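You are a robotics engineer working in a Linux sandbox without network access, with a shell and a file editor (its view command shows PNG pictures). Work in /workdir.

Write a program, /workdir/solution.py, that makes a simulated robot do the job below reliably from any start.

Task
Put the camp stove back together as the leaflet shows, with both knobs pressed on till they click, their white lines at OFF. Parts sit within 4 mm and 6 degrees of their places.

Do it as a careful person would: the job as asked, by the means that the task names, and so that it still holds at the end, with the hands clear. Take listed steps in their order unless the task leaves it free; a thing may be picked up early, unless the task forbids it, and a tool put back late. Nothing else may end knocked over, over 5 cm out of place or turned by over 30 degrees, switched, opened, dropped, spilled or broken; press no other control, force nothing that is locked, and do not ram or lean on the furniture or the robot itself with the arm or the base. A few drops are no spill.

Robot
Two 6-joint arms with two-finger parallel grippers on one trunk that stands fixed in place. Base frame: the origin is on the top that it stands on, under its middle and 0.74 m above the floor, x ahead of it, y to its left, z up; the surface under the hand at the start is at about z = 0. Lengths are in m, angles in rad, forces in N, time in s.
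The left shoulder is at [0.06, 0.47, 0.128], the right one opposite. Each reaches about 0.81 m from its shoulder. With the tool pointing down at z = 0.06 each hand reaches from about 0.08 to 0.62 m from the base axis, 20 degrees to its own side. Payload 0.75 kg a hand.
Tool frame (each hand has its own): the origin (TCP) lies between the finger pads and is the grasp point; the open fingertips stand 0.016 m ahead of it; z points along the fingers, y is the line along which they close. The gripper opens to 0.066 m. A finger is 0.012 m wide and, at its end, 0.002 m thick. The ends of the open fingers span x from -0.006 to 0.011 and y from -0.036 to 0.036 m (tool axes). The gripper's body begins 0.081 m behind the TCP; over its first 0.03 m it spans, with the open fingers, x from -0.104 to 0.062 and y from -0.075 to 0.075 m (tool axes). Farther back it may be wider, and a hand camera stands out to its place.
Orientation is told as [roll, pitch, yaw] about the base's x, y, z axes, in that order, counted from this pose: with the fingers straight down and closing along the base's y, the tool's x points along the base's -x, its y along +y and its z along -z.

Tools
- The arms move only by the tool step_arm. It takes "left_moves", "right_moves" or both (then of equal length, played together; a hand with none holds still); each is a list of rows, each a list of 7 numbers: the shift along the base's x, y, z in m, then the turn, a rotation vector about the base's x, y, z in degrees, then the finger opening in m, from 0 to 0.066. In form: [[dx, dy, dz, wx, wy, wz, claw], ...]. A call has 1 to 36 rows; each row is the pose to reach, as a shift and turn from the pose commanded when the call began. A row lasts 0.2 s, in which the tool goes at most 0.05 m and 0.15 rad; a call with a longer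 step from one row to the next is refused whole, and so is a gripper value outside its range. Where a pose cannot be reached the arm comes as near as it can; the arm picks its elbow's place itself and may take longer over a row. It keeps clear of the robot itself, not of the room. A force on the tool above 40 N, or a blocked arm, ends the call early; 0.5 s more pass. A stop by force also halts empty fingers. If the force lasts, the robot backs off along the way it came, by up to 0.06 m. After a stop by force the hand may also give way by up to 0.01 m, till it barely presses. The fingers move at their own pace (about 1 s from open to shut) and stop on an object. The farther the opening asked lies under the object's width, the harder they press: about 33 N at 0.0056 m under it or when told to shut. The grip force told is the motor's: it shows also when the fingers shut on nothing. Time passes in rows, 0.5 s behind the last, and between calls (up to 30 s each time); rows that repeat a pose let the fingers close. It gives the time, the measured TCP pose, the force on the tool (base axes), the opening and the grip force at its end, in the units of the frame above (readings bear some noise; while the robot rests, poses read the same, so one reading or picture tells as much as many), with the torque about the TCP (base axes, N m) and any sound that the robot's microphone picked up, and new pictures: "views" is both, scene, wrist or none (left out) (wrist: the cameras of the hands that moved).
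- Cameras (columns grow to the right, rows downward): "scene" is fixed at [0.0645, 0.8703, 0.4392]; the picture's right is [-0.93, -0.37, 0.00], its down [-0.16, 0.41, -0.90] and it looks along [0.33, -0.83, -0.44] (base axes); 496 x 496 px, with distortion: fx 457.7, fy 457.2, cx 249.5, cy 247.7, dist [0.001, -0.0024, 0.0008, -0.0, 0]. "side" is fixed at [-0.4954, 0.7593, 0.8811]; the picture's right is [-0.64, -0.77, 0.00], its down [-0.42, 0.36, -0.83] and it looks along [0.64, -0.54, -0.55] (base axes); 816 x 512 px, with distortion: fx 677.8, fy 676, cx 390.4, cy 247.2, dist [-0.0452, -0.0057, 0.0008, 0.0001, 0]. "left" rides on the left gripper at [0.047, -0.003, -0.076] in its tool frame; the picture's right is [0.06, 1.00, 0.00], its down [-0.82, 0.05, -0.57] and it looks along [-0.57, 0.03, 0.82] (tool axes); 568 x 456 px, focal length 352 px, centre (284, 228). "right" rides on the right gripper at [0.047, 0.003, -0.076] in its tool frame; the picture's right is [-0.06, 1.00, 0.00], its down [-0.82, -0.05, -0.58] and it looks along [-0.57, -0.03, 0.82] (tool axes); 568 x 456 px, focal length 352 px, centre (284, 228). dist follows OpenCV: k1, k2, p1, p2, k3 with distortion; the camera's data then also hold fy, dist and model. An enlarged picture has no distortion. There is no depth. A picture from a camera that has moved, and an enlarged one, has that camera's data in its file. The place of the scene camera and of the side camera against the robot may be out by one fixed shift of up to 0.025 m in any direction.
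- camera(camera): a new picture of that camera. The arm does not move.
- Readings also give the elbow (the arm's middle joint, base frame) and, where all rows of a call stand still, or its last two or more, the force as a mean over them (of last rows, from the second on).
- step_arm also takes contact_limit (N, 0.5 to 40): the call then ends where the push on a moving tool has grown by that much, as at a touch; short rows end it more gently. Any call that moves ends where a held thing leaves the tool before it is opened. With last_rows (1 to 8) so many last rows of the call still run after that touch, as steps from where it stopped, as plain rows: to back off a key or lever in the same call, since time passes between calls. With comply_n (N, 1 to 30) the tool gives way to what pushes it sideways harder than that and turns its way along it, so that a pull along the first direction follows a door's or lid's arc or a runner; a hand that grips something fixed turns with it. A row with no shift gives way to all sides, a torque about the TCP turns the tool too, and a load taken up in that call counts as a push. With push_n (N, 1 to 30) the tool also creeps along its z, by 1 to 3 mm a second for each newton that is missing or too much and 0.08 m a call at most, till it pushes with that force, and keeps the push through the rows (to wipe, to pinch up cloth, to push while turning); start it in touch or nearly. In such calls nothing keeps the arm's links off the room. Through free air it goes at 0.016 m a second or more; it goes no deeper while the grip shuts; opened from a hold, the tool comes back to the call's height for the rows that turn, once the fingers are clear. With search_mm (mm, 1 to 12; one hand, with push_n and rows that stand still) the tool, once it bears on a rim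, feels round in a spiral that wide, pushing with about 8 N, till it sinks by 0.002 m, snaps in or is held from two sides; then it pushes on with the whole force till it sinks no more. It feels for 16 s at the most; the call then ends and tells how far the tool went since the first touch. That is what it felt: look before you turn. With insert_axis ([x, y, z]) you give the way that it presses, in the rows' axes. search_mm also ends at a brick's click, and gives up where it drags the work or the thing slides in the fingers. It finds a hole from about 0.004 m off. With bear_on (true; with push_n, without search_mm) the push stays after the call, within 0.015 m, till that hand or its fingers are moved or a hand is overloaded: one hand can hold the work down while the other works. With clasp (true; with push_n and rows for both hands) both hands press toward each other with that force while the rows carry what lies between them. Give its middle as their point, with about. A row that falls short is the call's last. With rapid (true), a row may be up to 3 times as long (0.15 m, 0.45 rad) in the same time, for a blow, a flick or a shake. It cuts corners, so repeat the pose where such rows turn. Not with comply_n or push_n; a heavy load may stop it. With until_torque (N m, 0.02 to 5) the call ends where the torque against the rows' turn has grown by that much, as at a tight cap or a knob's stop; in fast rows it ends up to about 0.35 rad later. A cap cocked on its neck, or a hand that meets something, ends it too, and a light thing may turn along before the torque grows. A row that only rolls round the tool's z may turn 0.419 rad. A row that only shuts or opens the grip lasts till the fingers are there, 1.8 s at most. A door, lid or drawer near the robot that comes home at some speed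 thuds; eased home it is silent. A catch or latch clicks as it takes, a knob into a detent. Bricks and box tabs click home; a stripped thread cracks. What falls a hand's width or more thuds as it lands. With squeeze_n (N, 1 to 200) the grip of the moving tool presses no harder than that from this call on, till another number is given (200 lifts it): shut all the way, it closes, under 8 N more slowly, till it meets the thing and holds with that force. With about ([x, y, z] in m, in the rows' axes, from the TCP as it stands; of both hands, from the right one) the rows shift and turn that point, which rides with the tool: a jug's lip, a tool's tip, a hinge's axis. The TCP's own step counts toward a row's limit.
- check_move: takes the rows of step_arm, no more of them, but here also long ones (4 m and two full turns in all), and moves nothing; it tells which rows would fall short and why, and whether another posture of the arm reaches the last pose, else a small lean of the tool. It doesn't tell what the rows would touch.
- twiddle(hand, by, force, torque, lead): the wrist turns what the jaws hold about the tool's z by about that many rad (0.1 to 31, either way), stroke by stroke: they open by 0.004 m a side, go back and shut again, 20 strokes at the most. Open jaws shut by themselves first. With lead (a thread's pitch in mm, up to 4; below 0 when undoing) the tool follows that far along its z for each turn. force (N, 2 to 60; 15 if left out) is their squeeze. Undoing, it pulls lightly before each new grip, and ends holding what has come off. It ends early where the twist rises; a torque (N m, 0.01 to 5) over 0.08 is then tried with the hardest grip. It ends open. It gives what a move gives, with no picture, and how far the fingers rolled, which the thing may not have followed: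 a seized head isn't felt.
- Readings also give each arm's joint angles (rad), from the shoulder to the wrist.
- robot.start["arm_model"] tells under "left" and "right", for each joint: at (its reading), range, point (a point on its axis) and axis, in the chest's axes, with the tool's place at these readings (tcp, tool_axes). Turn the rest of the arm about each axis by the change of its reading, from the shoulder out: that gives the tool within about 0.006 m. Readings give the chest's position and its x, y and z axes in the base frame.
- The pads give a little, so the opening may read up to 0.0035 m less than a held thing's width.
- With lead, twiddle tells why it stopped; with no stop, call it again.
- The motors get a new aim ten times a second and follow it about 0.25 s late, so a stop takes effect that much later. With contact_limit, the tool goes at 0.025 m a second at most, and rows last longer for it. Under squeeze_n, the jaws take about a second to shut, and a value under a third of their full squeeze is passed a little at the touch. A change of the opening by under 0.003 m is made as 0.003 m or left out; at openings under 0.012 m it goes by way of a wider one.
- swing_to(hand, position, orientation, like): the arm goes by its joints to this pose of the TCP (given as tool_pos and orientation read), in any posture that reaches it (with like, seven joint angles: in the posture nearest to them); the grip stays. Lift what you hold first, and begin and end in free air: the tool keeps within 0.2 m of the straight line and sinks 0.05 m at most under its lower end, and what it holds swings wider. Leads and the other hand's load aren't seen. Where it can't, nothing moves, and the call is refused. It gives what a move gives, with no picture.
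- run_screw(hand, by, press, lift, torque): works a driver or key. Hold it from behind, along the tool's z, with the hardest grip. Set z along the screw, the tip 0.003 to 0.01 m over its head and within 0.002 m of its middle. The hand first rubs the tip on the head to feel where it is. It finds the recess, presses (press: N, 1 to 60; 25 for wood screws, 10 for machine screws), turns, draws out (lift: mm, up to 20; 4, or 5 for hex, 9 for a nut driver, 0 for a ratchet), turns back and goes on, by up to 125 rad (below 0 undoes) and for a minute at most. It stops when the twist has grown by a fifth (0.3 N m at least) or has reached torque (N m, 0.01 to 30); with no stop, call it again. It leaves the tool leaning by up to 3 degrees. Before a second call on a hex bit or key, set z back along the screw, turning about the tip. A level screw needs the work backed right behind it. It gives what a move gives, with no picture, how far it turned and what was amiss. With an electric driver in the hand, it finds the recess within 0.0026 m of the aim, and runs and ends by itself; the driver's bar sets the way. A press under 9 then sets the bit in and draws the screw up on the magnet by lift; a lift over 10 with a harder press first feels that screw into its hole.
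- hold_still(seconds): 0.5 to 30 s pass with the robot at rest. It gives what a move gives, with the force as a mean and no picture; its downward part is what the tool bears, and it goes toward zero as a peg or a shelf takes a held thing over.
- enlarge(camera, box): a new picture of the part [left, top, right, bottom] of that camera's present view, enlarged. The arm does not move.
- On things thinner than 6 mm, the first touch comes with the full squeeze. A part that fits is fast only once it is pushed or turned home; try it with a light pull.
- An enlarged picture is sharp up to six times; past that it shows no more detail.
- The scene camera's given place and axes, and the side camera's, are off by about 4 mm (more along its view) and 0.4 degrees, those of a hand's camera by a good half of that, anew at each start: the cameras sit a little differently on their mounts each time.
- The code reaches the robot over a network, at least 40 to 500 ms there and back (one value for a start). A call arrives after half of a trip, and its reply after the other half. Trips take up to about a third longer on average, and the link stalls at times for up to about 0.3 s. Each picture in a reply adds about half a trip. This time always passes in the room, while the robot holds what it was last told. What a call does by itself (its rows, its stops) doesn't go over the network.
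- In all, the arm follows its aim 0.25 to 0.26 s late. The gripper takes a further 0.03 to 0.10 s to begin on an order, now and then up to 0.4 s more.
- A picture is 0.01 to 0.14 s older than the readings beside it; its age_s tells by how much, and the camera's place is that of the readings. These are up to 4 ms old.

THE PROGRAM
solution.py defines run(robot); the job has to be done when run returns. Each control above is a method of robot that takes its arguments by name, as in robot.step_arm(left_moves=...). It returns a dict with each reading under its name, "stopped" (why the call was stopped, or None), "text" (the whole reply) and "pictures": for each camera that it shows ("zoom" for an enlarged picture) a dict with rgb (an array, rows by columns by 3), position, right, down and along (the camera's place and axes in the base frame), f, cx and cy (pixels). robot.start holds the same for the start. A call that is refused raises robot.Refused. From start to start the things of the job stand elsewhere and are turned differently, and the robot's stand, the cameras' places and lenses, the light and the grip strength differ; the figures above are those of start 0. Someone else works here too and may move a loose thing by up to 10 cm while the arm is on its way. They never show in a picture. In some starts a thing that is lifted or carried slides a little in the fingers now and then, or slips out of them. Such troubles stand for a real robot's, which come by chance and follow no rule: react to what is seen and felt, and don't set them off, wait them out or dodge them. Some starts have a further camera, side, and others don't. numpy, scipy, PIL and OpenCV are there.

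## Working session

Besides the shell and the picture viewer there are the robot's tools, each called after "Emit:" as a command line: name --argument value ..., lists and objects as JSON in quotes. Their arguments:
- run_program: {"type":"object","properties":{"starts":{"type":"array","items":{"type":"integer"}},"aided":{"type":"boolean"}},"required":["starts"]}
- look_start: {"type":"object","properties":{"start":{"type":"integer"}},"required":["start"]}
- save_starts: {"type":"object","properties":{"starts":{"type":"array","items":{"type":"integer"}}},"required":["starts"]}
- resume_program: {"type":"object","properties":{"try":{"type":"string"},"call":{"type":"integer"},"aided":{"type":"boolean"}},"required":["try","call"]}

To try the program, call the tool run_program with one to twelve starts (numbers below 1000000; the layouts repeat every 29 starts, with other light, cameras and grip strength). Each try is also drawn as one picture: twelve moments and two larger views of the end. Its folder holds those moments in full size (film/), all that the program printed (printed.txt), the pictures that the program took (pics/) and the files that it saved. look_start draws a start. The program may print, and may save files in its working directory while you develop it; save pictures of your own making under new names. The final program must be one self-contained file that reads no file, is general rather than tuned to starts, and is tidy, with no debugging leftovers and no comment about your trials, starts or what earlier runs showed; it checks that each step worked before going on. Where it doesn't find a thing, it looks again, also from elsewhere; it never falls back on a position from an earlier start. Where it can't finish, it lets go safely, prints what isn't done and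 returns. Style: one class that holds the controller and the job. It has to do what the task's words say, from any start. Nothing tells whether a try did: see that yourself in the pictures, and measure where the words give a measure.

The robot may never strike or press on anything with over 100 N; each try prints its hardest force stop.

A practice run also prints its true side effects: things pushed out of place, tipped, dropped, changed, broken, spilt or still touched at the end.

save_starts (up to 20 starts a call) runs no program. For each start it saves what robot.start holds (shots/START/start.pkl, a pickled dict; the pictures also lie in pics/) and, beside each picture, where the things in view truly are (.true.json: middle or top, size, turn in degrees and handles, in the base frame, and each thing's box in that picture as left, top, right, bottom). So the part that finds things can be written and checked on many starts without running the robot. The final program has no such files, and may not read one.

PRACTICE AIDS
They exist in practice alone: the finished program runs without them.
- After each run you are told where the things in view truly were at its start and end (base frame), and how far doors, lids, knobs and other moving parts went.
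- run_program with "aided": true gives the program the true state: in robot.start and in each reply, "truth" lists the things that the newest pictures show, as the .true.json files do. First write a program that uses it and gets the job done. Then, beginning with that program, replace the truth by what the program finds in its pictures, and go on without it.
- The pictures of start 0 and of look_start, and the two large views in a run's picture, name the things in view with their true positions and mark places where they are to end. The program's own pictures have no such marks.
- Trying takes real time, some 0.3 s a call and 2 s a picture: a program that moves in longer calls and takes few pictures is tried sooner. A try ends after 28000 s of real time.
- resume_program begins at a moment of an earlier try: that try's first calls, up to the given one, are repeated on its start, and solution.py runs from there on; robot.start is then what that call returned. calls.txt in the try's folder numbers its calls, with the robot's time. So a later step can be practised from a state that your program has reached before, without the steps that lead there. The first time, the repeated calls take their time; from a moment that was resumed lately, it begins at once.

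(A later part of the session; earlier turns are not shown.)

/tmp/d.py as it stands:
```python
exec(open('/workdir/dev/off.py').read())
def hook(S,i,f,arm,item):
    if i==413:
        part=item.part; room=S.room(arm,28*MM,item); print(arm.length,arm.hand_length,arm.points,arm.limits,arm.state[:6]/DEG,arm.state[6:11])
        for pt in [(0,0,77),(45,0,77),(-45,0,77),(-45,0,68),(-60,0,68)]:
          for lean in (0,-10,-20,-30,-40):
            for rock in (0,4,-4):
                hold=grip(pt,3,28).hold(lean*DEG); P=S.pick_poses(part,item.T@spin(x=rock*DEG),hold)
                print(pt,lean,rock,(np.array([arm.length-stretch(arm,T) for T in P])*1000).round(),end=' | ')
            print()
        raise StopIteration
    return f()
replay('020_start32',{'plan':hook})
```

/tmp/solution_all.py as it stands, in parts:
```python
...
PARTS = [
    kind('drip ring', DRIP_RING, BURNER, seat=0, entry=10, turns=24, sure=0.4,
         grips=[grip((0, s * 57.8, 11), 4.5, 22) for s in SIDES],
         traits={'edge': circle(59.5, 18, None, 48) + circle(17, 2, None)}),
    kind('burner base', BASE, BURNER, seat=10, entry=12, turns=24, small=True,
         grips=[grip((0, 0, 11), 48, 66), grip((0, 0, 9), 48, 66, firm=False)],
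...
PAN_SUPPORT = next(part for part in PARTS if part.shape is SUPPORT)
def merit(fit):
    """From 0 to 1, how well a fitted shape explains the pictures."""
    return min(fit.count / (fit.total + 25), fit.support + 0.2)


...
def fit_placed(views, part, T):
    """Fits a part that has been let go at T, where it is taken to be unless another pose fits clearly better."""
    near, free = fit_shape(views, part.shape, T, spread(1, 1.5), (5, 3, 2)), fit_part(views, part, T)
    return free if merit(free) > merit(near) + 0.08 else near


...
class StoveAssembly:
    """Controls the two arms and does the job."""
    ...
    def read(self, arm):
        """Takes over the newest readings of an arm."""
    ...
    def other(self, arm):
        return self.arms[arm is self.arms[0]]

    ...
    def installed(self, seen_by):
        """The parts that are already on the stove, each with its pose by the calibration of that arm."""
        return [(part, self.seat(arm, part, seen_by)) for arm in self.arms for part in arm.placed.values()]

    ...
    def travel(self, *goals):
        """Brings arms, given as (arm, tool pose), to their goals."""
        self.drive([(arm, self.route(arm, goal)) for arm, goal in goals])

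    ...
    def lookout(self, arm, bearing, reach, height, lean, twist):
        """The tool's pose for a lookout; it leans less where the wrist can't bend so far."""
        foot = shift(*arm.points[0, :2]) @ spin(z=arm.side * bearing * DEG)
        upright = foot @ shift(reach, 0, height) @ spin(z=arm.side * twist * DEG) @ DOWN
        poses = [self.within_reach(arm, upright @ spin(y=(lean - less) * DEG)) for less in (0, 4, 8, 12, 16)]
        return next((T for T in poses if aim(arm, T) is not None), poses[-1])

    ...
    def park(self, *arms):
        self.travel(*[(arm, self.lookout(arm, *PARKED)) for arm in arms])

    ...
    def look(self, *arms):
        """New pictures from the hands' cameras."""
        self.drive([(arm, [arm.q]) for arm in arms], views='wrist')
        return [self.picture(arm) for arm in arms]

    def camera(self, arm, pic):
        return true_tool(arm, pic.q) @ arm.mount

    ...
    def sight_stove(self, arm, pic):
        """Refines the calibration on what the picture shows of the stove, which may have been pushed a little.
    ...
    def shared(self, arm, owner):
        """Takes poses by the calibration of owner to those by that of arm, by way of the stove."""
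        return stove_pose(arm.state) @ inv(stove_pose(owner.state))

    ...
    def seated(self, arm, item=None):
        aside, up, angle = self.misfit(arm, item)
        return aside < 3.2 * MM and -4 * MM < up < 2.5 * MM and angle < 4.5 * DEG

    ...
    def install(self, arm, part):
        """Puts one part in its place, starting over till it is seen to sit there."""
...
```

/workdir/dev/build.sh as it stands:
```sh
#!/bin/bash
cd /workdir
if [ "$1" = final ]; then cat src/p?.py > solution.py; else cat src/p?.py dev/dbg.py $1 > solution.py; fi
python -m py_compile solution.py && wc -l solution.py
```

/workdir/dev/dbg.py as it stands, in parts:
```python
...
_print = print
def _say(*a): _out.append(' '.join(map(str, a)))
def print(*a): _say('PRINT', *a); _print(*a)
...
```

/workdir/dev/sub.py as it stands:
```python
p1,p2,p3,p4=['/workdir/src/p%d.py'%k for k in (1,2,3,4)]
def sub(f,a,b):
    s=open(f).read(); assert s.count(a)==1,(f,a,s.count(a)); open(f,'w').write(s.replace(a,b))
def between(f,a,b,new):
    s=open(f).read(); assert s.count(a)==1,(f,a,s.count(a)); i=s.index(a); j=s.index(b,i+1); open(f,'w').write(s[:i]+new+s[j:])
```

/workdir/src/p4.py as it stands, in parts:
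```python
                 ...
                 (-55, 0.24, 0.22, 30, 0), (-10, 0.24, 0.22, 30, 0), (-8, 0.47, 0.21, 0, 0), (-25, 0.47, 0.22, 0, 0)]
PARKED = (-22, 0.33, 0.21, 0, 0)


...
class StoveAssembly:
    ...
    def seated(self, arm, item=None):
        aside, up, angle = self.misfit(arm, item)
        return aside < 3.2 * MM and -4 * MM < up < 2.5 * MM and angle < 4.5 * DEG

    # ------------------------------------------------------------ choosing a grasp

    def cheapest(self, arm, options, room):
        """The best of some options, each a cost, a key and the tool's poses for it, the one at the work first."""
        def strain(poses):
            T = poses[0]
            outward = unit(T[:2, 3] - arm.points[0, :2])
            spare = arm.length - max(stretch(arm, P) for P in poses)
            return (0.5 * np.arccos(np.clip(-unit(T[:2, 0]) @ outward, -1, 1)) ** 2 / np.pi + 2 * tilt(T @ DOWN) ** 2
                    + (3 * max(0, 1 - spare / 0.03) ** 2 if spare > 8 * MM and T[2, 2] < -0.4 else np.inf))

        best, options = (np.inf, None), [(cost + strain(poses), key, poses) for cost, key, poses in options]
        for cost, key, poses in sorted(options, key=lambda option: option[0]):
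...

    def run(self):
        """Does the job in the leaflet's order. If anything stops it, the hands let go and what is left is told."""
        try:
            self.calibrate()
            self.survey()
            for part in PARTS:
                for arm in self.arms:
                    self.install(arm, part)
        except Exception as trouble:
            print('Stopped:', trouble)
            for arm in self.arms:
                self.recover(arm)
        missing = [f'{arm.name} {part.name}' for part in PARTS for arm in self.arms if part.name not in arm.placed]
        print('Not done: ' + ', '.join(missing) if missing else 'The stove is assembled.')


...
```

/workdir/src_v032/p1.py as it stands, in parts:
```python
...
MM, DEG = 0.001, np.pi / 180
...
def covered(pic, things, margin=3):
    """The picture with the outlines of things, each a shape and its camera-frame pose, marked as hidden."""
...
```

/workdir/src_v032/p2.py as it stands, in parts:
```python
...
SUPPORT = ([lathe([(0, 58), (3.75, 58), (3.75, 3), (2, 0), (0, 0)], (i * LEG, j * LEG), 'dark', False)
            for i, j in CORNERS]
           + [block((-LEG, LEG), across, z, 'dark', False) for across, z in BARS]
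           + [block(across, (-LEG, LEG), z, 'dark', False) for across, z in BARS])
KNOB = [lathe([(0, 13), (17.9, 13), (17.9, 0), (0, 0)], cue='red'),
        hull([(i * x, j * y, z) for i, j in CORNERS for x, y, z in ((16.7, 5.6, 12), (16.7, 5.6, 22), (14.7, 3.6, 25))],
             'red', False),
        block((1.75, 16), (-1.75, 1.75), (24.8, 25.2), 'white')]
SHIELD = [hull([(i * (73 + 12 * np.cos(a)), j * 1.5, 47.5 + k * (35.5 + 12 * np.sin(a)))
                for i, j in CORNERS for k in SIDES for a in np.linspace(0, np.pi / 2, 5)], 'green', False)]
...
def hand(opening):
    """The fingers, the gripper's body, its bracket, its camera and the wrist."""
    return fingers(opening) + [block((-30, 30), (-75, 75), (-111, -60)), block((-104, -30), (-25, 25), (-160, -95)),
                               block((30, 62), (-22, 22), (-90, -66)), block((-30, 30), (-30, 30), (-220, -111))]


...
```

```bash
cd /workdir; cat src/p3.py
```

```text
# ---------------------------------------------------------------- searching pictures for the parts

GRID, CELLS, RIM = 2 * MM, 340, 56


def circle(radius, height, weight, count=24):
    """Probes (x, y, z, weight) round a circle; a weight of None asks for an edge that runs along it."""
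    return [(radius * np.cos(a), radius * np.sin(a), height, (weight or np.exp(-2j * a)) / count)
            for a in np.linspace(0, 2 * np.pi, count, endpoint=False)]


def even(points, weight):
    """Probes that share a weight evenly."""
    return [(*p, weight / len(points)) for p in points]


def crossed(points):
    """The points, and the same points with x and y swapped."""
    return [p for x, y, z in points for p in ((x, y, z), (y, x, z))]


def trait(name, rgb):
    """How much each pixel of a view from above has a colour; for 'edge', its edge as a vector of twice the angle."""
    r, g, b = np.moveaxis(rgb, 2, 0) + 8
    if name == 'edge':
        dx, dy = (cv2.Sobel(np.log(rgb + 8), cv2.CV_32F, *axis) / 8 for axis in ((1, 0), (0, 1)))
        dx, dy = (dx ** 2 - dy ** 2).mean(2), 2 * (dx * dy).mean(2)
        size = np.hypot(dx, dy) + 0.025 ** 2
        return cv2.GaussianBlur(dx / size, (0, 0), 0.6) + 1j * cv2.GaussianBlur(dy / size, (0, 0), 0.6)
    if name == 'dark':
        return np.clip(2.2 - 2.6 * g / cv2.morphologyEx(g, cv2.MORPH_CLOSE, np.ones((41, 41))), 0, 1)
    if name == 'red':
        return np.clip(r / np.maximum(g, b) - 1.6, 0, 1)
    if name == 'yellow':
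        return np.clip(2.5 * (np.minimum(r, g) / b - 1.2), 0, 1)
    return np.clip(3 * (g / r - 1.38), 0, 1)


def view_from_above(views, name, corner, height):
    """A trait of the pictures, laid out on a level grid; each place is taken from the nearest pictures of it."""
    size = CELLS + 2 * RIM
    cells = np.array([[GRID, 0, corner[0]], [0, GRID, corner[1]], [0, 0, height], [0, 0, 1]])
    v, u = np.mgrid[:size, :size].astype(np.float32)
    total, weights = 0, 1e-9
    for pic, cam in views:
        H = np.array([[pic.f, 0, pic.centre[0]], [0, pic.f, pic.centre[1]], [0, 0, 1]]) @ inv(cam)[:3] @ cells
        image, seen = (cv2.warpPerspective(source, H, (size, size), flags=cv2.WARP_INVERSE_MAP | cv2.INTER_LINEAR)
                       for source in (pic.smooth, 1 - pic.hidden))
        x, y, z = ((cam[:3, 3] - cells[:3, 2]) / GRID).astype(np.float32)
        weight = cv2.erode(seen, np.ones((3, 3))) * (H[2, 0] * u + H[2, 1] * v + H[2, 2] > 0.03)
        weight = weight * (z ** 2 / ((u - x) ** 2 + (v - y) ** 2 + z ** 2)) ** 6
        total, weights = total + weight * trait(name, image), weights + weight
    return total / weights


def part_guesses(views, part, middle, level, allowed):
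    """Upright poses near middle at which a part on that level would look most like what the pictures show."""
    corner = middle - (CELLS / 2 + RIM) * GRID
    places = corner + GRID * (np.mgrid[:CELLS, :CELLS][::-1].transpose(1, 2, 0) + RIM)
    guesses = []
    for name, probes in part.traits.items():
        layers = {z: view_from_above(views, name, corner, level + z * MM) for z in {probe[2] for probe in probes}}
        scores = np.zeros((len(part.headings), CELLS, CELLS), np.float32)
        for score, angle in zip(scores, part.headings):
            for x, y, z, weight in probes:
                at = (x + 1j * y) * np.exp(1j * angle) * MM / GRID
                u, v = round(at.real) + RIM, round(at.imag) + RIM
                score += (weight * layers[z][v:v + CELLS, u:u + CELLS]).real
        best = scores.max(0) * allowed(places)
        for _ in range(3):
            v, u = np.unravel_index(best.argmax(), best.shape)
            if best[v, u] > 0.15:
                guesses.append(shift(*places[v, u], level) @ spin(z=part.headings[scores[:, v, u].argmax()]))
            best[norm(places - places[v, u], axis=2) < 0.03] = 0
    return guesses


def colours(views, T, points):
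    """The colours that the pictures show at points (mm) of a thing at T."""
    found = [np.zeros((0, 3))]
    for pic, cam in views:
        Q = apply(inv(cam) @ T, np.array(points)[:, :3].real * MM)
        u, v = project(pic, Q[unhidden(pic, Q)]).round().astype(int).T
        found.append(pic.smooth[v, u])
    return np.vstack(found)


def credible(views, part, fit):
    """Whether a fitted part is above the table, has its colour and, if it lies over, an outline on all sides.

    Glare can wash a colour out, so a very good fit does without it."""
    if apply(fit.T, part.points)[:, 2].min() < -20 * MM:
        return False
    for name in ('red', 'yellow', 'green'):
        own = [probe for probe in part.traits.get(name, ()) if probe[3] > 0]
        found = colours(views, fit.T, own or circle(16, 9, 1))
        shows = len(found) > 0 and trait(name, found[None]).mean() > 0.3
        if own and not shows and merit(fit) < 0.6 or part.small and shows and not own:
            return False
    return tilt(fit.T) < 30 * DEG or fit.least_support > 0.1


def shown(view, part, T):
    """The share of a part at T that falls on the usable part of a view."""
    return unhidden(view[0], apply(inv(view[1]) @ T, part.points)).mean()


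def grip(point, width, opening, about=0, firm=True):
    """A way to hold a part at a point: what the fingers close on there and what they come with (mm).

    hold(lean) is the tool's pose on the part, leaning about the line on which the fingers close; the point is mirrored
    where the hand would else lean over the part's middle. A grip that isn't firm enough to put the part in serves to
    stand it where it can be taken better, and may come from any side."""
    def hold(lean):
        x, y, z = np.multiply(point, MM)
        return (shift(x if lean >= 0 else -x, y, z) @ spin(z=about * DEG) @ DOWN @ spin(y=lean)
                @ shift(*-PAD) @ shift(z=-4 * MM * np.sin(abs(lean))))
    leans = sorted(range(-30, 31, 10) if firm else range(-165, 181, 15), key=abs)
    return Rec(hold=hold, leans=np.array(leans) * DEG, width=width * MM, opening=opening * MM, firm=firm)


def kind(name, shape, place, seat, entry, grips, turns, traits, headings=(0,), small=False, hover=0, sure=0.62):
    """A kind of part.

    place is where it belongs on the left half of the stove, seat how high, and entry how far above that it first
    meets something (mm). turns is the number of headings at which it looks the same. traits tells how it is
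    recognised, and sure above which merit a fit is trusted. A small part may lie tilted, and may land any way up
    if it falls."""
    points = cloud(shape)
    knocks = tipped((45, 8), (90, 12), (135, 8), (160, 6), (180, 1)) if small else tipped((12, 8), (25, 12))
    return Rec(name=name, shape=shape, place=place, seat=seat * MM, entry=entry * MM, hover=max(hover, entry + 30) * MM,
               grips=grips, turns=np.arange(turns) * 2 * np.pi / turns, traits=traits,
               headings=np.array(headings) * DEG, small=small, sure=sure, knocks=knocks, points=points,
               radius=points[:, 0].max(), height=points[:, 2].max(),
               bulk=[block(*np.c_[points.min(0), points.max(0)] / MM)])


ON_BARS = crossed([(x, y, z) for x in (-60, -45, -30, -15, 15, 30, 45, 60)
                   for y, z in ((-LEG, 54), (0, 63), (LEG, 54))])
OFF_BARS = crossed([(x, y, 54) for x in (-33, 33) for y in (-80, -52, -14, 14, 52, 80)])
ON_SHIELD = [(x, 0, z) for x in (-76, -50, -25, 0, 25, 50, 76) for z in (40, 84)]
OFF_SHIELD = [(x, 0, 106) for x in (-70, -35, 0, 35, 70)] + [(x, 0, z) for x in (-95, 95) for z in (40, 84)]

# The parts of each burner, in the order in which the leaflet has them put on.
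PARTS = [
    kind('drip ring', DRIP_RING, BURNER, seat=0, entry=10, turns=24, sure=0.4,
         grips=[grip((0, s * 57.8, 11), 4.5, 22) for s in SIDES],
         traits={'edge': circle(59.5, 18, None, 48) + circle(17, 2, None)}),
    kind('burner base', BASE, BURNER, seat=10, entry=12, turns=24, small=True,
         grips=[grip((0, 0, 11), 48, 66), grip((0, 0, 9), 48, 66, firm=False)],
         traits={'edge': circle(23.6, 19, None) + circle(18.5, 19, None) + circle(7, 13, None, 12)}),
    kind('flame ring', FLAME_RING, BURNER, seat=23, entry=6, turns=24, small=True,
         grips=[grip((0, 0, 12), 54, 66), grip((0, 0, 10), 54, 66, firm=False)],
         traits={'yellow': circle(20, 17, 1) + circle(36, 17, -1),
                 'edge': circle(26.6, 17, None) + circle(14, 17, None)}),
    kind('burner disc', DISC, BURNER, seat=34, entry=6, turns=24, small=True,
         grips=[grip((0, 0, 11), 57, 66), grip((0, 0, 8), 57, 66, firm=False)],
         traits={'dark': circle(22, 13, 0.6) + circle(8, 13, 0.4, 8) + circle(36, 13, -1)}),
    kind('pan support', SUPPORT, BURNER, seat=0, entry=6, turns=4, headings=range(-45, 45, 5),
         grips=[grip((15, 0, 60), 5.8, 28)], hover=62, sure=0.4,
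         traits={'dark': even(ON_BARS, 1) + even(OFF_BARS, -1)}),
    kind('knob', KNOB, SPINDLE, seat=0, entry=12, turns=1, small=True, hover=60,
         grips=[grip((0, 0, 17), 11.2, 28, a) for a in (0, 180)]
         + [grip((0, 0, 8), 35.8, 52, a, firm=False) for a in range(0, 360, 30)],
         traits={'red': circle(13, 13, 0.7, 12) + circle(5, 13, 0.3, 6) + circle(30, 13, -1)}),
    kind('wind shield', SHIELD, SLOT, seat=0, entry=35, turns=2, headings=range(0, 180, 6),
         grips=[grip((0, 0, 77), 3, 28)],
         traits={'green': even(ON_SHIELD, 1) + even(OFF_SHIELD, -1)}),
]
PAN_SUPPORT = next(part for part in PARTS if part.shape is SUPPORT)


def merit(fit):
    """From 0 to 1, how well a fitted shape explains the pictures."""
    return min(fit.count / (fit.total + 25), fit.support + 0.2)


def fit_part(views, part, T, thorough=False):
    """Fits a part that stands at about T. With thorough, it may as well have been knocked any way."""
    standing = (4, 1.5, 4) if part.shape is SHIELD else (1.5, 1.5, 4)
    doubt = spread(10 if part.small or thorough else standing, 6)
    close = norm((views[0][1] - T)[:3, 3]) < 0.2 + part.radius
    reaches = (18, 12, 5, 3) if close else (9, 5, 3)

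    def best_of(starts, reaches):
        fits = [fit_shape(views, part.shape, T, doubt, reaches, step=2.5 * MM) for T in starts]
        return max(fits, key=lambda fit: merit(fit) - min(0.1 * tilt(fit.T), 0.05))

    pivot = shift(z=part.height - 10 * MM)
    level = shift(*(T @ pivot)[:3, 3]) @ spin(z=heading(T))
    tips = tipped((0, 1), (20, 6)) * part.small + part.knocks * thorough
    twists = np.arange(0, 180, 60 if part.shape is KNOB else 180) * DEG
    starts = [T] + [level @ A @ spin(z=twist) @ inv(pivot) for A in tips for twist in twists]
    if part.shape is SHIELD:
        starts += [T @ shift(z=z) @ spin(x=s * 4 * DEG) @ shift(z=-z) for s in SIDES for z in (0, part.height)]
    if part.shape is DRIP_RING:
        starts += [T @ shift(*s * axis) for axis in 5 * MM * np.eye(3) for s in SIDES]
    best = best_of(starts, reaches)
    if part.shape is KNOB:
        best = best_of([best.T @ spin(z=angle * DEG) for angle in range(0, 360, 20)], (7, 4, 3))
    for _ in range(5 * thorough):
        if not 0.15 < merit(best) < 0.6:
            break
        jolts = [s * x for x in np.diag([10 * DEG] * 3 + [0.2 * part.radius] * 3) for s in SIDES]
        before, best = best, best_of([nudge(best.T @ pivot, x) @ inv(pivot) for x in jolts], reaches)
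        if merit(best) < merit(before) + 0.01:
            best = before
            break
    fits = [best]
    if part.small and (close or thorough):
        over = best.T @ shift(z=part.height) @ spin(x=np.pi)
        fits += [best_of([over @ shift(z=z * MM) for z in (-12, -6, 0, 6, 12)], reaches)]
    fits = [fit_shape(views, part.shape, fit.T, doubt, (3, 2)) for fit in fits]
    return max(fits, key=lambda fit: fit.count - 0.3 * fit.total - 4 * (fit.T[:3, 2] @ T[:3, 2] < 0))


def fit_placed(views, part, T):
    """Fits a part that has been let go at T, where it is taken to be unless another pose fits clearly better."""
    near, free = fit_shape(views, part.shape, T, spread(1, 1.5), (5, 3, 2)), fit_part(views, part, T)
    return free if merit(free) > merit(near) + 0.08 else near


def fit_face(view, part, T):
    """Fits a flat part in a view of its face, which tells well only how it lies within its own plane."""
    fit = fit_shape([view], part.shape, T, spread((0.3, 5, 0.3), (4, 3, 4)), (16, 10, 5, 3, 2), step=1.0 * MM)
    moved = gap(T, fit.T)
    fit.T, fit.support = nudge(T, moved * (0, 1, 0, 1, 0, 1)), fit.support * (abs(moved[4]) < 7 * MM)
    return fit
```

```bash
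cd /workdir; cp -r src src_v036; cat > /tmp/e.py <<'EOF'
exec(open('/workdir/dev/sub.py').read())
sub(p4, """PARKED = (-22, 0.33, 0.21, 0, 0)
""", """OVERVIEW = (-65, 0.4, 0.25, 0, 20)
PARKED = (-22, 0.33, 0.21, 0, 0)
""")
sub(p4, """        return aside < 3.2 * MM and -4 * MM < up < 2.5 * MM and angle < 4.5 * DEG
""", """        return aside < 3.2 * MM and -4 * MM < up < 2.5 * MM and angle < 4.5 * DEG

    def still_seated(self, arm, part, pictures):
        \"\"\"Whether an installed part is seen in its seat in a picture from each hand.\"\"\"
        views = []
        for watcher in (arm, self.other(arm)):
            pic, seat = pictures[watcher.name], self.seat(arm, part, watcher)
            cam = self.camera(watcher, pic)
            things = [(other.shape, inv(cam) @ T) for other, T in self.installed(watcher)
                      if not np.allclose(T, seat) and (part is not PAN_SUPPORT or other.shape is SHIELD)]
            views.append((covered(pic, things), self.shared(arm, watcher) @ cam))
        fit = fit_placed(views, part, self.seat(arm, part))
        return merit(fit) > 0.35 and self.seated(arm, Rec(part=part, T=fit.T))
""")
sub(p4, """    def run(self):
""", """    def review(self):
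        \"\"\"Looks over the finished stove, and sees again to any outer part that seems to have left its seat.\"\"\"
        self.travel(*[(arm, self.lookout(arm, *OVERVIEW)) for arm in self.arms])
        pictures = {arm.name: pic for arm, pic in zip(self.arms, self.look(*self.arms))}
        for arm in self.arms:
            self.sight_stove(arm, pictures[arm.name])
        doubts = [(arm, part) for part in OUTER_PARTS for arm in self.arms if not self.still_seated(arm, part, pictures)]
        self.park(*self.arms)
        for arm, part in doubts:
            print(f'Taking a closer look at the {arm.name} {part.name}')
            arm.last_seen = self.seat(arm, arm.placed.pop(part.name))
            self.install(arm, part)

    def run(self):
""")
sub(p4, """                    self.install(arm, part)
        except Exception""", """                    self.install(arm, part)
            self.review()
        except Exception""")
sub(p3, """PAN_SUPPORT = next(part for part in PARTS if part.shape is SUPPORT)
""", """PAN_SUPPORT = next(part for part in PARTS if part.shape is SUPPORT)
OUTER_PARTS = [part for part in PARTS if part.shape in (SUPPORT, KNOB, SHIELD)]
""")
EOF
python /tmp/e.py; awk 'length>120{print FILENAME": "FNR": "length}' src/p?.py; grep -n "^SUPPORT\|^KNOB\|^SHIELD\|^Rec\|class Rec\|import" src/p1.py src/p2.py
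```

```text
src/p4.py: 862: 121
src/p1.py:6:from contextlib import suppress
src/p1.py:7:from types import SimpleNamespace as Rec
src/p1.py:9:import cv2
src/p1.py:10:import numpy as np
src/p1.py:11:from numpy.linalg import inv, norm
src/p1.py:12:from scipy.optimize import least_squares
src/p1.py:13:from scipy.spatial import ConvexHull
src/p1.py:14:from scipy.spatial.transform import Rotation
src/p2.py:26:SUPPORT = ([lathe([(0, 58), (3.75, 58), (3.75, 3), (2, 0), (0, 0)], (i * LEG, j * LEG), 'dark', False)
src/p2.py:30:KNOB = [lathe([(0, 13), (17.9, 13), (17.9, 0), (0, 0)], cue='red'),
src/p2.py:34:SHIELD = [hull([(i * (73 + 12 * np.cos(a)), j * 1.5, 47.5 + k * (35.5 + 12 * np.sin(a)))
```

```bash
cd /workdir; cat > /tmp/e.py <<'EOF'
exec(open('/workdir/dev/sub.py').read())
sub(p3, "OUTER_PARTS = [part for part in PARTS if part.shape in (SUPPORT, KNOB, SHIELD)]", "OUTER_PARTS = PARTS[-3:]")
sub(p4, """        doubts = [(arm, part) for part in OUTER_PARTS for arm in self.arms if not self.still_seated(arm, part, pictures)]
""", """        doubts = [(arm, part) for part in OUTER_PARTS for arm in self.arms
                  if not self.still_seated(arm, part, pictures)]
""")
EOF
python /tmp/e.py; cat > dev/x_force.py <<'EOF'
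_ss = StoveAssembly.still_seated
def _forced(self, arm, part, pictures):
    r = _ss(self, arm, part, pictures); _say('REVIEW', arm.name, part.name, r); _print('review', arm.name, part.name, r); return False
StoveAssembly.still_seated = _forced
EOF
dev/build.sh dev/x_force.py
```

```text
1683 solution.py
```

Emit:
run_program --starts '[2027,2028,2029,2030]'

```text
start 2027: the program ran to its end; ended at 709 s after 579 calls; force stops 0; side effects: none; picture: runs/037_start2027/film.png
truly, at the start (base frame, m): steel drip ring middle [0.268, 0.337, 0.017], turned -26.0 degrees; grey burner base middle [0.241, 0.467, 0.018], turned -23.0 degrees; brass flame ring middle [0.344, 0.464, 0.019], turned -92.0 degrees; black burner disc middle [0.424, 0.462, 0.018], turned -92.0 degrees; black pan support middle [0.476, 0.331, 0.042], turned -92.0 degrees; green wind shield middle [0.589, 0.368, 0.056], turned -2.0 degrees; steel drip ring middle [0.343, -0.284, 0.017], turned 0.0 degrees; grey burner base middle [0.107, -0.307, 0.01], turned -79.0 degrees; brass flame ring middle [0.269, -0.472, 0.017], turned 146.0 degrees; black burner disc middle [0.444, -0.443, 0.018], turned -89.0 degrees; black pan support middle [0.497, -0.312, 0.042], turned -89.0 degrees; green wind shield middle [0.61, -0.35, 0.056], turned 1.0 degrees; red gas knob middle [0.532, 0.459, 0.021], turned 74.0 degrees; red gas knob middle [0.558, -0.461, 0.021], turned 48.0 degrees; green camp stove middle [0.374, 0.011, 0.048], turned -90.0 degrees; left stove parts board middle [0.417, 0.372, 0.017], turned -92.0 degrees
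truly, at the end (base frame, m): steel drip ring middle [0.402, 0.109, 0.069], turned -56.0 degrees; grey burner base middle [0.402, 0.109, 0.08], turned -67.0 degrees; brass flame ring middle [0.402, 0.11, 0.092], turned -128.0 degrees; black burner disc middle [0.401, 0.109, 0.102], turned 149.0 degrees; black pan support middle [0.402, 0.11, 0.094], turned -180.0 degrees; green wind shield middle [0.393, 0.206, 0.108], turned 90.0 degrees; steel drip ring middle [0.401, -0.087, 0.069], turned 33.0 degrees; grey burner base middle [0.402, -0.087, 0.08], turned 179.0 degrees; brass flame ring middle [0.402, -0.087, 0.092], turned -166.0 degrees; black burner disc middle [0.403, -0.088, 0.102], turned -107.0 degrees; black pan support middle [0.402, -0.087, 0.094], turned 0.0 degrees; green wind shield middle [0.534, -0.382, 0.01], turned -171.0 degrees; red gas knob middle [0.279, 0.109, 0.073], turned -90.0 degrees; red gas knob middle [0.279, -0.087, 0.073], turned -90.0 degrees; left stove parts board middle [0.417, 0.372, 0.017], turned -92.0 degrees; right stove parts board middle [0.44, -0.353, 0.017], turned -89.0 degrees
Setback with the right wind shield: it slipped out of the fingers
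Setback with the right wind shield: it is not where it was
Setback with the right wind shield: it is not where it was
Setback with the right wind shield: it is not where it was
Setback with the right wind shield: it is not where it was
Setback with the right wind shield: it is not where it was
Setback with the right wind shield: it is not where it was
Setback with the right wind shield: it is not where it was
Setback with the right wind shield: it is not where it was
Setback with the right wind shield: it is not where it was
Setback with the right wind shield: there is no room to take it
Setback with the right wind shield: it is not where it was
Setback with the right wind shield: it is not where it was
Setback with the right wind shield: there is no room to take it
Setback with the right wind shield: it is not where it was
Stopped: the right wind shield could not be put in its place
Not done: right wind shield

start 2028: the program ran to its end; ended at 984 s after 683 calls; force stops 0; side effects: none; picture: runs/037_start2028/film.png
truly, at the start (base frame, m): steel drip ring middle [0.276, 0.271, 0.017], turned -9.0 degrees; grey burner base middle [0.247, 0.405, 0.018], turned 34.0 degrees; brass flame ring middle [0.356, 0.419, 0.019], turned -92.0 degrees; black burner disc middle [0.436, 0.417, 0.018], turned -92.0 degrees; black pan support middle [0.487, 0.285, 0.042], turned -92.0 degrees; green wind shield middle [0.6, 0.322, 0.056], turned -2.0 degrees; steel drip ring middle [0.322, -0.356, 0.017], turned -90.0 degrees; grey burner base middle [0.13, -0.258, 0.01], turned -129.0 degrees; brass flame ring middle [0.357, -0.49, 0.019], turned -90.0 degrees; black burner disc middle [0.492, -0.498, 0.016], turned 120.0 degrees; black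 pan support middle [0.492, -0.36, 0.042], turned -90.0 degrees; green wind shield middle [0.604, -0.399, 0.056], turned 0.0 degrees; red gas knob middle [0.516, 0.414, 0.021], turned -92.0 degrees; red gas knob middle [0.576, -0.538, 0.017], turned -128.0 degrees; green camp stove middle [0.374, -0.039, 0.048], turned -90.0 degrees; left stove parts board middle [0.428, 0.327, 0.017], turned -92.0 degrees
truly, at the end (base frame, m): steel drip ring middle [0.402, 0.059, 0.069], turned -31.0 degrees; grey burner base middle [0.402, 0.059, 0.08], turned 12.0 degrees; brass flame ring middle [0.402, 0.059, 0.092], turned -123.0 degrees; black burner disc middle [0.401, 0.06, 0.102], turned -70.0 degrees; black pan support middle [0.402, 0.059, 0.094], turned -180.0 degrees; green wind shield middle [0.395, 0.153, 0.108], turned 90.0 degrees; steel drip ring middle [0.401, -0.137, 0.069], turned -71.0 degrees; grey burner base middle [0.402, -0.138, 0.08], turned -157.0 degrees; brass flame ring middle [0.401, -0.137, 0.092], turned -43.0 degrees; black burner disc middle [0.401, -0.137, 0.102], turned -122.0 degrees; black pan support middle [0.402, -0.137, 0.094], turned -90.0 degrees; green wind shield middle [0.394, -0.233, 0.108], turned -90.0 degrees; red gas knob middle [0.279, 0.059, 0.073], turned -90.0 degrees; red gas knob middle [0.279, -0.137, 0.073], turned -90.0 degrees; left stove parts board middle [0.43, 0.327, 0.017], turned -92.0 degrees; right stove parts board middle [0.432, -0.4, 0.017], turned -90.0 degrees
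review left pan support True
review right pan support True
review left knob True
review right knob True
review left wind shield True
review right wind shield True
Taking a closer look at the left pan support
Taking a closer look at the right pan support
Taking a closer look at the left knob
Taking a closer look at the right knob
Taking a closer look at the left wind shield
Setback with the left wind shield: the fingers missed it
Setback with the left wind shield: the fingers missed it
Setback with the left wind shield: it is not where it was
Setback with the left wind shield: it is not where it was
Setback with the left wind shield: there is no room to take it
Setback with the left wind shield: there is no room to take it
Setback with the left wind shield: the fingers missed it
Setback with the left wind shield: there is no room to take it
Setback with the left wind shield: the fingers missed it
Setback with the left wind shield: the fingers missed it
Setback with the left wind shield: the fingers missed it
Setback with the left wind shield: the fingers missed it
Setback with the left wind shield: the fingers missed it
Taking a closer look at the right wind shield
The stove is assembled.

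start 2029: the program ran to its end; ended at 728 s after 497 calls; force stops 0; side effects: none; picture: runs/037_start2029/film.png
truly, at the start (base frame, m): steel drip ring middle [0.235, 0.35, 0.017], turned -49.0 degrees; grey burner base middle [0.215, 0.484, 0.018], turned -167.0 degrees; brass flame ring middle [0.325, 0.481, 0.019], turned -95.0 degrees; black burner disc middle [0.404, 0.474, 0.018], turned -95.0 degrees; black pan support middle [0.448, 0.34, 0.042], turned -95.0 degrees; green wind shield middle [0.563, 0.37, 0.056], turned -5.0 degrees; steel drip ring middle [0.264, -0.309, 0.017], turned -90.0 degrees; grey burner base middle [0.219, -0.444, 0.018], turned -90.0 degrees; brass flame ring middle [0.299, -0.444, 0.019], turned -90.0 degrees; black burner disc middle [0.533, -0.492, 0.008], turned -80.0 degrees; black pan support middle [0.434, -0.314, 0.042], turned -90.0 degrees; green wind shield middle [0.546, -0.354, 0.056], turned 0.0 degrees; red gas knob middle [0.515, 0.446, 0.021], turned 116.0 degrees; red gas knob middle [0.468, -0.49, 0.018], turned 96.0 degrees; green camp stove middle [0.324, 0.011, 0.048], turned -90.0 degrees; left stove parts board middle [0.392, 0.385, 0.017], turned -95.0 degrees
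truly, at the end (base frame, m): steel drip ring middle [0.351, 0.108, 0.069], turned -80.0 degrees; grey burner base middle [0.351, 0.109, 0.08], turned 135.0 degrees; brass flame ring middle [0.351, 0.108, 0.092], turned -141.0 degrees; black burner disc middle [0.351, 0.109, 0.102], turned 150.0 degrees; black pan support middle [0.352, 0.11, 0.094], turned -180.0 degrees; green wind shield middle [0.344, 0.205, 0.108], turned 90.0 degrees; steel drip ring middle [0.352, -0.086, 0.069], turned -78.0 degrees; grey burner base middle [0.351, -0.087, 0.08], turned -55.0 degrees; brass flame ring middle [0.351, -0.088, 0.092], turned -44.0 degrees; black burner disc middle [0.351, -0.087, 0.102], turned -76.0 degrees; black pan support middle [0.352, -0.088, 0.094], turned 0.0 degrees; green wind shield middle [0.345, -0.184, 0.108], turned -90.0 degrees; red gas knob middle [0.229, 0.109, 0.073], turned -90.0 degrees; red gas knob middle [0.229, -0.087, 0.073], turned -90.0 degrees; right stove parts board middle [0.374, -0.354, 0.017], turned -90.0 degrees; left stove parts board middle [0.398, 0.384, 0.017], turned -95.0 degrees
review left pan support True
review right pan support True
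review left knob True
review right knob True
review left wind shield True
review right wind shield True
Taking a closer look at the left pan support
Taking a closer look at the right pan support
Taking a closer look at the left knob
Taking a closer look at the right knob
Taking a closer look at the left wind shield
Taking a closer look at the right wind shield
The stove is assembled.

start 2030: the program ran to its end; ended at 723 s after 549 calls; force stops 0; side effects: none; picture: runs/037_start2030/film.png
truly, at the start (base frame, m): steel drip ring middle [0.281, 0.28, 0.017], turned 89.0 degrees; grey burner base middle [0.216, 0.382, 0.015], turned -101.0 degrees; brass flame ring middle [0.343, 0.409, 0.019], turned -91.0 degrees; black burner disc middle [0.423, 0.408, 0.018], turned -91.0 degrees; black pan support middle [0.476, 0.277, 0.042], turned -91.0 degrees; green wind shield middle [0.589, 0.315, 0.056], turned -1.0 degrees; steel drip ring middle [0.326, -0.354, 0.017], turned -93.0 degrees; grey burner base middle [0.104, -0.302, 0.01], turned -42.0 degrees; black burner disc middle [0.434, -0.495, 0.018], turned -93.0 degrees; black pan support middle [0.496, -0.368, 0.042], turned -93.0 degrees; green wind shield middle [0.605, -0.414, 0.056], turned -3.0 degrees; red gas knob middle [0.541, 0.41, 0.021], turned -177.0 degrees; red gas knob middle [0.532, -0.528, 0.021], turned -106.0 degrees; green camp stove middle [0.374, -0.039, 0.048], turned -90.0 degrees; stove leaflet middle [0.639, -0.039, 0.133], turned -90.0 degrees; left stove parts board middle [0.417, 0.318, 0.017], turned -91.0 degrees
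truly, at the end (base frame, m): steel drip ring middle [0.401, 0.06, 0.069], turned 79.0 degrees; grey burner base middle [0.402, 0.059, 0.08], turned -65.0 degrees; brass flame ring middle [0.403, 0.058, 0.092], turned -121.0 degrees; black burner disc middle [0.403, 0.058, 0.102], turned -62.0 degrees; black pan support middle [0.403, 0.06, 0.094], turned -180.0 degrees; green wind shield middle [0.393, 0.155, 0.108], turned 90.0 degrees; steel drip ring middle [0.402, -0.137, 0.069], turned -95.0 degrees; grey burner base middle [0.402, -0.137, 0.08], turned -56.0 degrees; brass flame ring middle [0.401, -0.138, 0.092], turned 78.0 degrees; black burner disc middle [0.401, -0.138, 0.102], turned -112.0 degrees; black pan support middle [0.401, -0.137, 0.094], turned -90.0 degrees; green wind shield middle [0.394, -0.233, 0.108], turned -90.0 degrees; red gas knob middle [0.279, 0.059, 0.073], turned -90.0 degrees; red gas knob middle [0.279, -0.137, 0.073], turned -90.0 degrees; left stove parts board middle [0.417, 0.318, 0.017], turned -91.0 degrees; right stove parts board middle [0.434, -0.405, 0.017], turned -93.0 degrees
review left pan support True
review right pan support True
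review left knob True
review right knob True
review left wind shield True
review right wind shield True
Taking a closer look at the left pan support
Taking a closer look at the right pan support
Taking a closer look at the left knob
Taking a closer look at the right knob
Taking a closer look at the left wind shield
Taking a closer look at the right wind shield
The stove is assembled.
```

```bash
cd /workdir; grep -h "slipped" runs/0[2-9]*/printed.txt | sed 's/Setback with the \(left\|right\) //' | sort | uniq -c; ls -d runs/0[2-9]*_* | wc -l; grep -l "shield: it slipped" runs/*/printed.txt; grep -n -A200 "DONE left wind shield" runs/037_start2027/trace.txt | cut -c1-220 | head -60
```

```text
      2 burner base: it slipped out of the fingers
      6 burner disc: it slipped out of the fingers
      2 drip ring: it slipped out of the fingers
      3 flame ring: it slipped out of the fingers
      3 pan support: it slipped out of the fingers
      5 wind shield: it slipped out of the fingers
120
runs/027_start1013/printed.txt
runs/027_start1016/printed.txt
runs/034_start2016/printed.txt
runs/034_start2020/printed.txt
runs/037_start2027/printed.txt
183:#439 t520 install DONE left wind shield
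184-#441 t522 inspect [ 615.7 -352.1    6.6] tilt 0 head 91
185-#441 t522 plan right wind shield w3 lean -10 pick 91 place 0 ROCK
186-#444 t528 refit m0.67 [ 621.9 -348.6    3.3] tilt 4 head 91
187-#450 t532 approach short 0.3 aside 0.5
188-   #453 step_arm stopped in row 6 (right hand): the held thing left the tool; the commanded pose is now the measured one {'heard': 'thud', 'stopped in row 6 (right hand)': 'the held thing left the tool; the commanded
189-#453 place SETBACK it slipped out of the fingers
190-PRINT Setback with the right wind shield: it slipped out of the fingers
191-#458 t544 search right wind shield [ 603.1 -347.1  166.2] tilt 9 head 92
192-#460 t548 search right wind shield False
193-#460 inspect SETBACK it is not where it was
194-PRINT Setback with the right wind shield: it is not where it was
195-#465 t554 search right wind shield [ 608.2 -346.2  171.1] tilt 5 head 92
196-#467 t557 search right wind shield False
197-#467 inspect SETBACK it is not where it was
198-PRINT Setback with the right wind shield: it is not where it was
199-#472 t563 search right wind shield False
200-#474 t566 search right wind shield [ 591.4 -392.   166.2] tilt 13 head 79
201-#476 t570 search right wind shield False
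202-#476 inspect SETBACK it is not where it was
203-PRINT Setback with the right wind shield: it is not where it was
204-#481 t576 search right wind shield [ 602.2 -387.1  174.4] tilt 15 head 81
205-#483 t579 search right wind shield False
206-#483 inspect SETBACK it is not where it was
207-PRINT Setback with the right wind shield: it is not where it was
208-#488 t584 search right wind shield [ 606.3 -385.9  178.5] tilt 12 head 81
209-#490 t587 search right wind shield False
210-#490 inspect SETBACK it is not where it was
211-PRINT Setback with the right wind shield: it is not where it was
212-#495 t593 search right wind shield False
213-#497 t596 search right wind shield [ 576.3 -397.2  178.5] tilt 16 head 77
214-#499 t599 search right wind shield False
215-#499 inspect SETBACK it is not where it was
216-PRINT Setback with the right wind shield: it is not where it was
217-#504 t605 search right wind shield False
218-#506 t608 search right wind shield False
219-#508 t611 search right wind shield [ 584.3 -335.1  173.3] tilt 10 head 95
220-#510 t614 search right wind shield False
221-#510 inspect SETBACK it is not where it was
222-PRINT Setback with the right wind shield: it is not where it was
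223-#515 t621 search right wind shield [ 502.1 -142.6   67.3] tilt 27 head 90
224-#517 t624 search right wind shield False
225-#517 inspect SETBACK it is not where it was
226-PRINT Setback with the right wind shield: it is not where it was
227-#522 t631 search right wind shield [ 513.  -113.    35.6] tilt 26 head 91
228-#524 t634 search right wind shield False
229-#524 inspect SETBACK it is not where it was
230-PRINT Setback with the right wind shield: it is not where it was
231-#529 t641 search right wind shield False
232-#531 t644 search right wind shield False
233-#533 t647 search right wind shield [ 387.9 -197.8   72.7] tilt 1 head -0
234-#535 t650 inspect [ 414.8 -194.4   35. ] tilt 17 head 1
235-#535 plan SETBACK there is no room to take it
236-#535 pick SETBACK there is no room to take it
237-PRINT Setback with the right wind shield: there is no room to take it
238-#540 t656 search right wind shield [ 497.3 -315.6   13.6] tilt 6 head 86
239-#542 t660 search right wind shield [ 493.5 -386.3    6.8] tilt 1 head 85
240-#542 inspect SETBACK it is not where it was
241-PRINT Setback with the right wind shield: it is not where it was
242-#548 t667 inspect [ 492.4 -376.7   10.2] tilt 14 head 78
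```

View /workdir/runs/037_start2027/film.png

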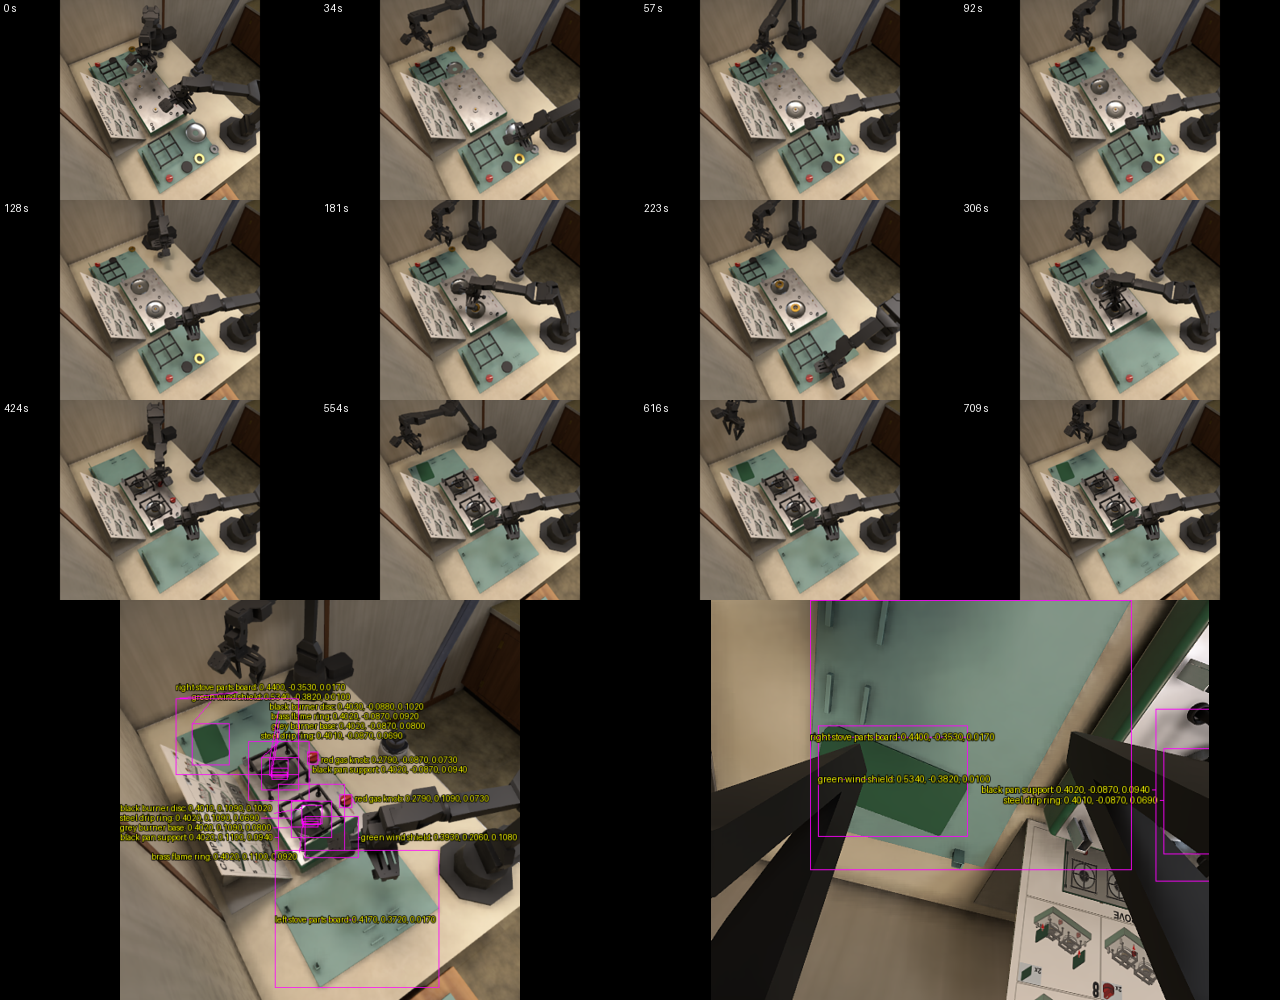

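```bash
cd /workdir; grep -A75 "closer look at the left wind shield" runs/037_start2028/trace.txt | cut -c1-170; grep -A8 "closer look at the .* wind shield" runs/037_start2029/trace.txt runs/037_start2030/trace.txt -h| cut -c1-170; grep -B8 -A1 "REVIEW left wind\|REVIEW right wind" runs/037_start2028/trace.txt | cut -c1-150
```

```text
PRINT Taking a closer look at the left wind shield
#468 t674 sight_stove left no: n 49/300
#468 t674 search left wind shield False
#470 t678 sight_stove left no: n 121/235
#470 t678 search left wind shield [360.1 164.4  61.5] tilt 3 head 179
#472 t682 inspect [356.2 169.9  74.5] tilt 5 head 179
#472 t682 plan left wind shield w3 lean -0 pick -1 place 0
#475 t687 refit m0.47 [361.3 156.8  95.8] tilt 3 head 177
#481 t693 approach short 0.6 aside 0.8
#482 pick SETBACK the fingers missed it
PRINT Setback with the left wind shield: the fingers missed it
#488 t704 sight_stove left no: n 73/305
#488 t704 search left wind shield False
#490 t708 search left wind shield [357.3 162.2  60.2] tilt 4 head 179
#492 t712 inspect [360.4 167.9  71.5] tilt 6 head 179
#492 t712 plan left wind shield w3 lean -0 pick -1 place 0
#495 t718 refit m0.48 [363.2 156.   92. ] tilt 1 head 177
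#498 t721 approach short 0.8 aside 0.3
#499 pick SETBACK the fingers missed it
PRINT Setback with the left wind shield: the fingers missed it
#505 t731 sight_stove left no: n 74/301
#505 t731 search left wind shield False
#507 t735 search left wind shield [312.8 163.3 104. ] tilt 8 head -1
#509 t739 search left wind shield [237.9  46.4  89. ] tilt 5 head 89
#509 inspect SETBACK it is not where it was
PRINT Setback with the left wind shield: it is not where it was
#514 t746 search left wind shield [227.8  30.8 107.8] tilt 15 head 89
#514 inspect SETBACK it is not where it was
PRINT Setback with the left wind shield: it is not where it was
#519 t753 inspect [221.1  30.8 123. ] tilt 16 head 89
#519 plan SETBACK there is no room to take it
#519 pick SETBACK there is no room to take it
PRINT Setback with the left wind shield: there is no room to take it
#524 t760 search left wind shield [227.6  28.2 110.2] tilt 13 head 89
#526 t763 inspect [223.3  38.1 123.7] tilt 17 head 89
#526 plan SETBACK there is no room to take it
#526 pick SETBACK there is no room to take it
PRINT Setback with the left wind shield: there is no room to take it
#531 t770 search left wind shield [225.9  48.2 108.2] tilt 12 head 89
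#533 t774 inspect [218.3  48.5 122.9] tilt 15 head 89
#533 t774 plan left wind shield w3 lean -30 pick -95 place 0
#536 t778 refit m0.76 [223.4  49.9 100.6] tilt 15 head 89
#542 t784 approach short -2.1 aside 0.4
#543 pick SETBACK the fingers missed it
PRINT Setback with the left wind shield: the fingers missed it
#549 t795 search left wind shield [228.5  48.5 106.8] tilt 14 head 89
#551 t799 inspect [223.3  66.4 121.2] tilt 18 head 89
#551 plan SETBACK there is no room to take it
#551 pick SETBACK there is no room to take it
PRINT Setback with the left wind shield: there is no room to take it
#556 t806 search left wind shield [228.3  63.9 108.6] tilt 14 head 89
#558 t811 inspect [220.8  79.1 123.9] tilt 17 head 89
#558 t811 plan left wind shield w3 lean -30 pick -95 place 0
#561 t815 refit m0.87 [226.1  78.9 102.2] tilt 18 head 89
#566 t820 approach short -0.3 aside 0.7
#567 pick SETBACK the fingers missed it
PRINT Setback with the left wind shield: the fingers missed it
#573 t831 search left wind shield [230.7  79.9 107.8] tilt 16 head 89
#575 t836 inspect [217.1  91.  124.4] tilt 15 head 89
#575 t836 plan left wind shield w3 lean -30 pick -95 place 0
#578 t840 refit m0.87 [222.1  88.9 101.5] tilt 16 head 89
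#583 t845 approach short -0.4 aside 0.6
#584 pick SETBACK the fingers missed it
PRINT Setback with the left wind shield: the fingers missed it
#589 t854 search left wind shield [228.3  83.  111.2] tilt 16 head 89
#591 t857 inspect [216.4  95.  125.5] tilt 15 head 89
#591 t857 plan left wind shield w3 lean -30 pick -95 place 0
#594 t862 refit m0.86 [222.3  96.1 100.3] tilt 15 head 89
#601 t869 approach short -2.0 aside 1.0
#602 pick SETBACK the fingers missed it
PRINT Setback with the left wind shield: the fingers missed it
#608 t878 search left wind shield [255.4 165.8  85.1] tilt 2 head -2
#610 t882 inspect [317.9 176.5  86.5] tilt 14 head 5
#610 t882 plan left wind shield w3 lean -0 pick 5 place 0
#613 t888 refit m0.33 [316.3 164.2  82.1] tilt 14 head -6
#617 t892 approach short -1.1 aside 0.6
PRINT Taking a closer look at the left wind shield
#489 t712 sight_stove left no: n 53/298
#489 t712 search left wind shield False
#491 t716 search left wind shield [343.6 212.9  60.5] tilt 0 head 1
#492 t719 install DONE left wind shield
PRINT Taking a closer look at the right wind shield
#494 t722 sight_stove right no: n 104/215
#494 t722 search right wind shield False
#496 t725 search right wind shield [ 347.4 -187.6   58.9] tilt 2 head -0
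#497 t728 install DONE right wind shield
PRINT The stove is assembled.
--
PRINT Taking a closer look at the left wind shield
#509 t672 sight_stove left no: n 65/296
#509 t672 search left wind shield [390.3 152.7  57.5] tilt 0 head -0
#510 t675 install DONE left wind shield
PRINT Taking a closer look at the right wind shield
#512 t678 search right wind shield [ 391.6 -246.6   44.5] tilt 12 head 1
#514 t681 inspect [ 396.5 -245.3   44.3] tilt 14 head 0
#514 t681 plan right wind shield w3 lean -0 pick 0 place 0
#517 t685 refit m0.43 [ 402.  -235.9   46.4] tilt 1 head 0
#522 t690 approach short -2.9 aside 3.4
#526 t697 measure_held True seen++ m0.87 w2.5 rot[ 0.  -0.4  0. ] pos[ -6.8   0.  -88.1] off rot[0.4 0.7 0.2] pos[-9.6  3.2 65.1]
#531 t702 approach short -1.2 aside 0.6
#532 t702 measure_held True seen++ m0.90 w2.2 rot[ 0.  -0.4  0. ] pos[ -6.9   0.  -88.3] off rot[-0.2  0.4 -0.3] pos[-0.8 -0.3 43.4]
REVIEW left pan support True
# placed rot[-0.2 -0.  -0.3] pos[ 0.5 -0.9 -1.3] 0.73
REVIEW right pan support True
# placed rot[0.1 0.  0.2] pos[ 0.4  0.1 -0.1] 0.8
REVIEW left knob True
# placed rot[-0.4 -0.3  0.1] pos[ 0.2 -0.2  0.2] 0.77
REVIEW right knob True
# placed rot[0.5 0.3 0.4] pos[ 2.   2.  -1.5] 0.73
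REVIEW left wind shield True
# placed rot[-0.8  0.  -0.1] pos[-0.  -1.2 -0.8] 0.71
REVIEW right wind shield True
PRINT Taking a closer look at the left pan support
```

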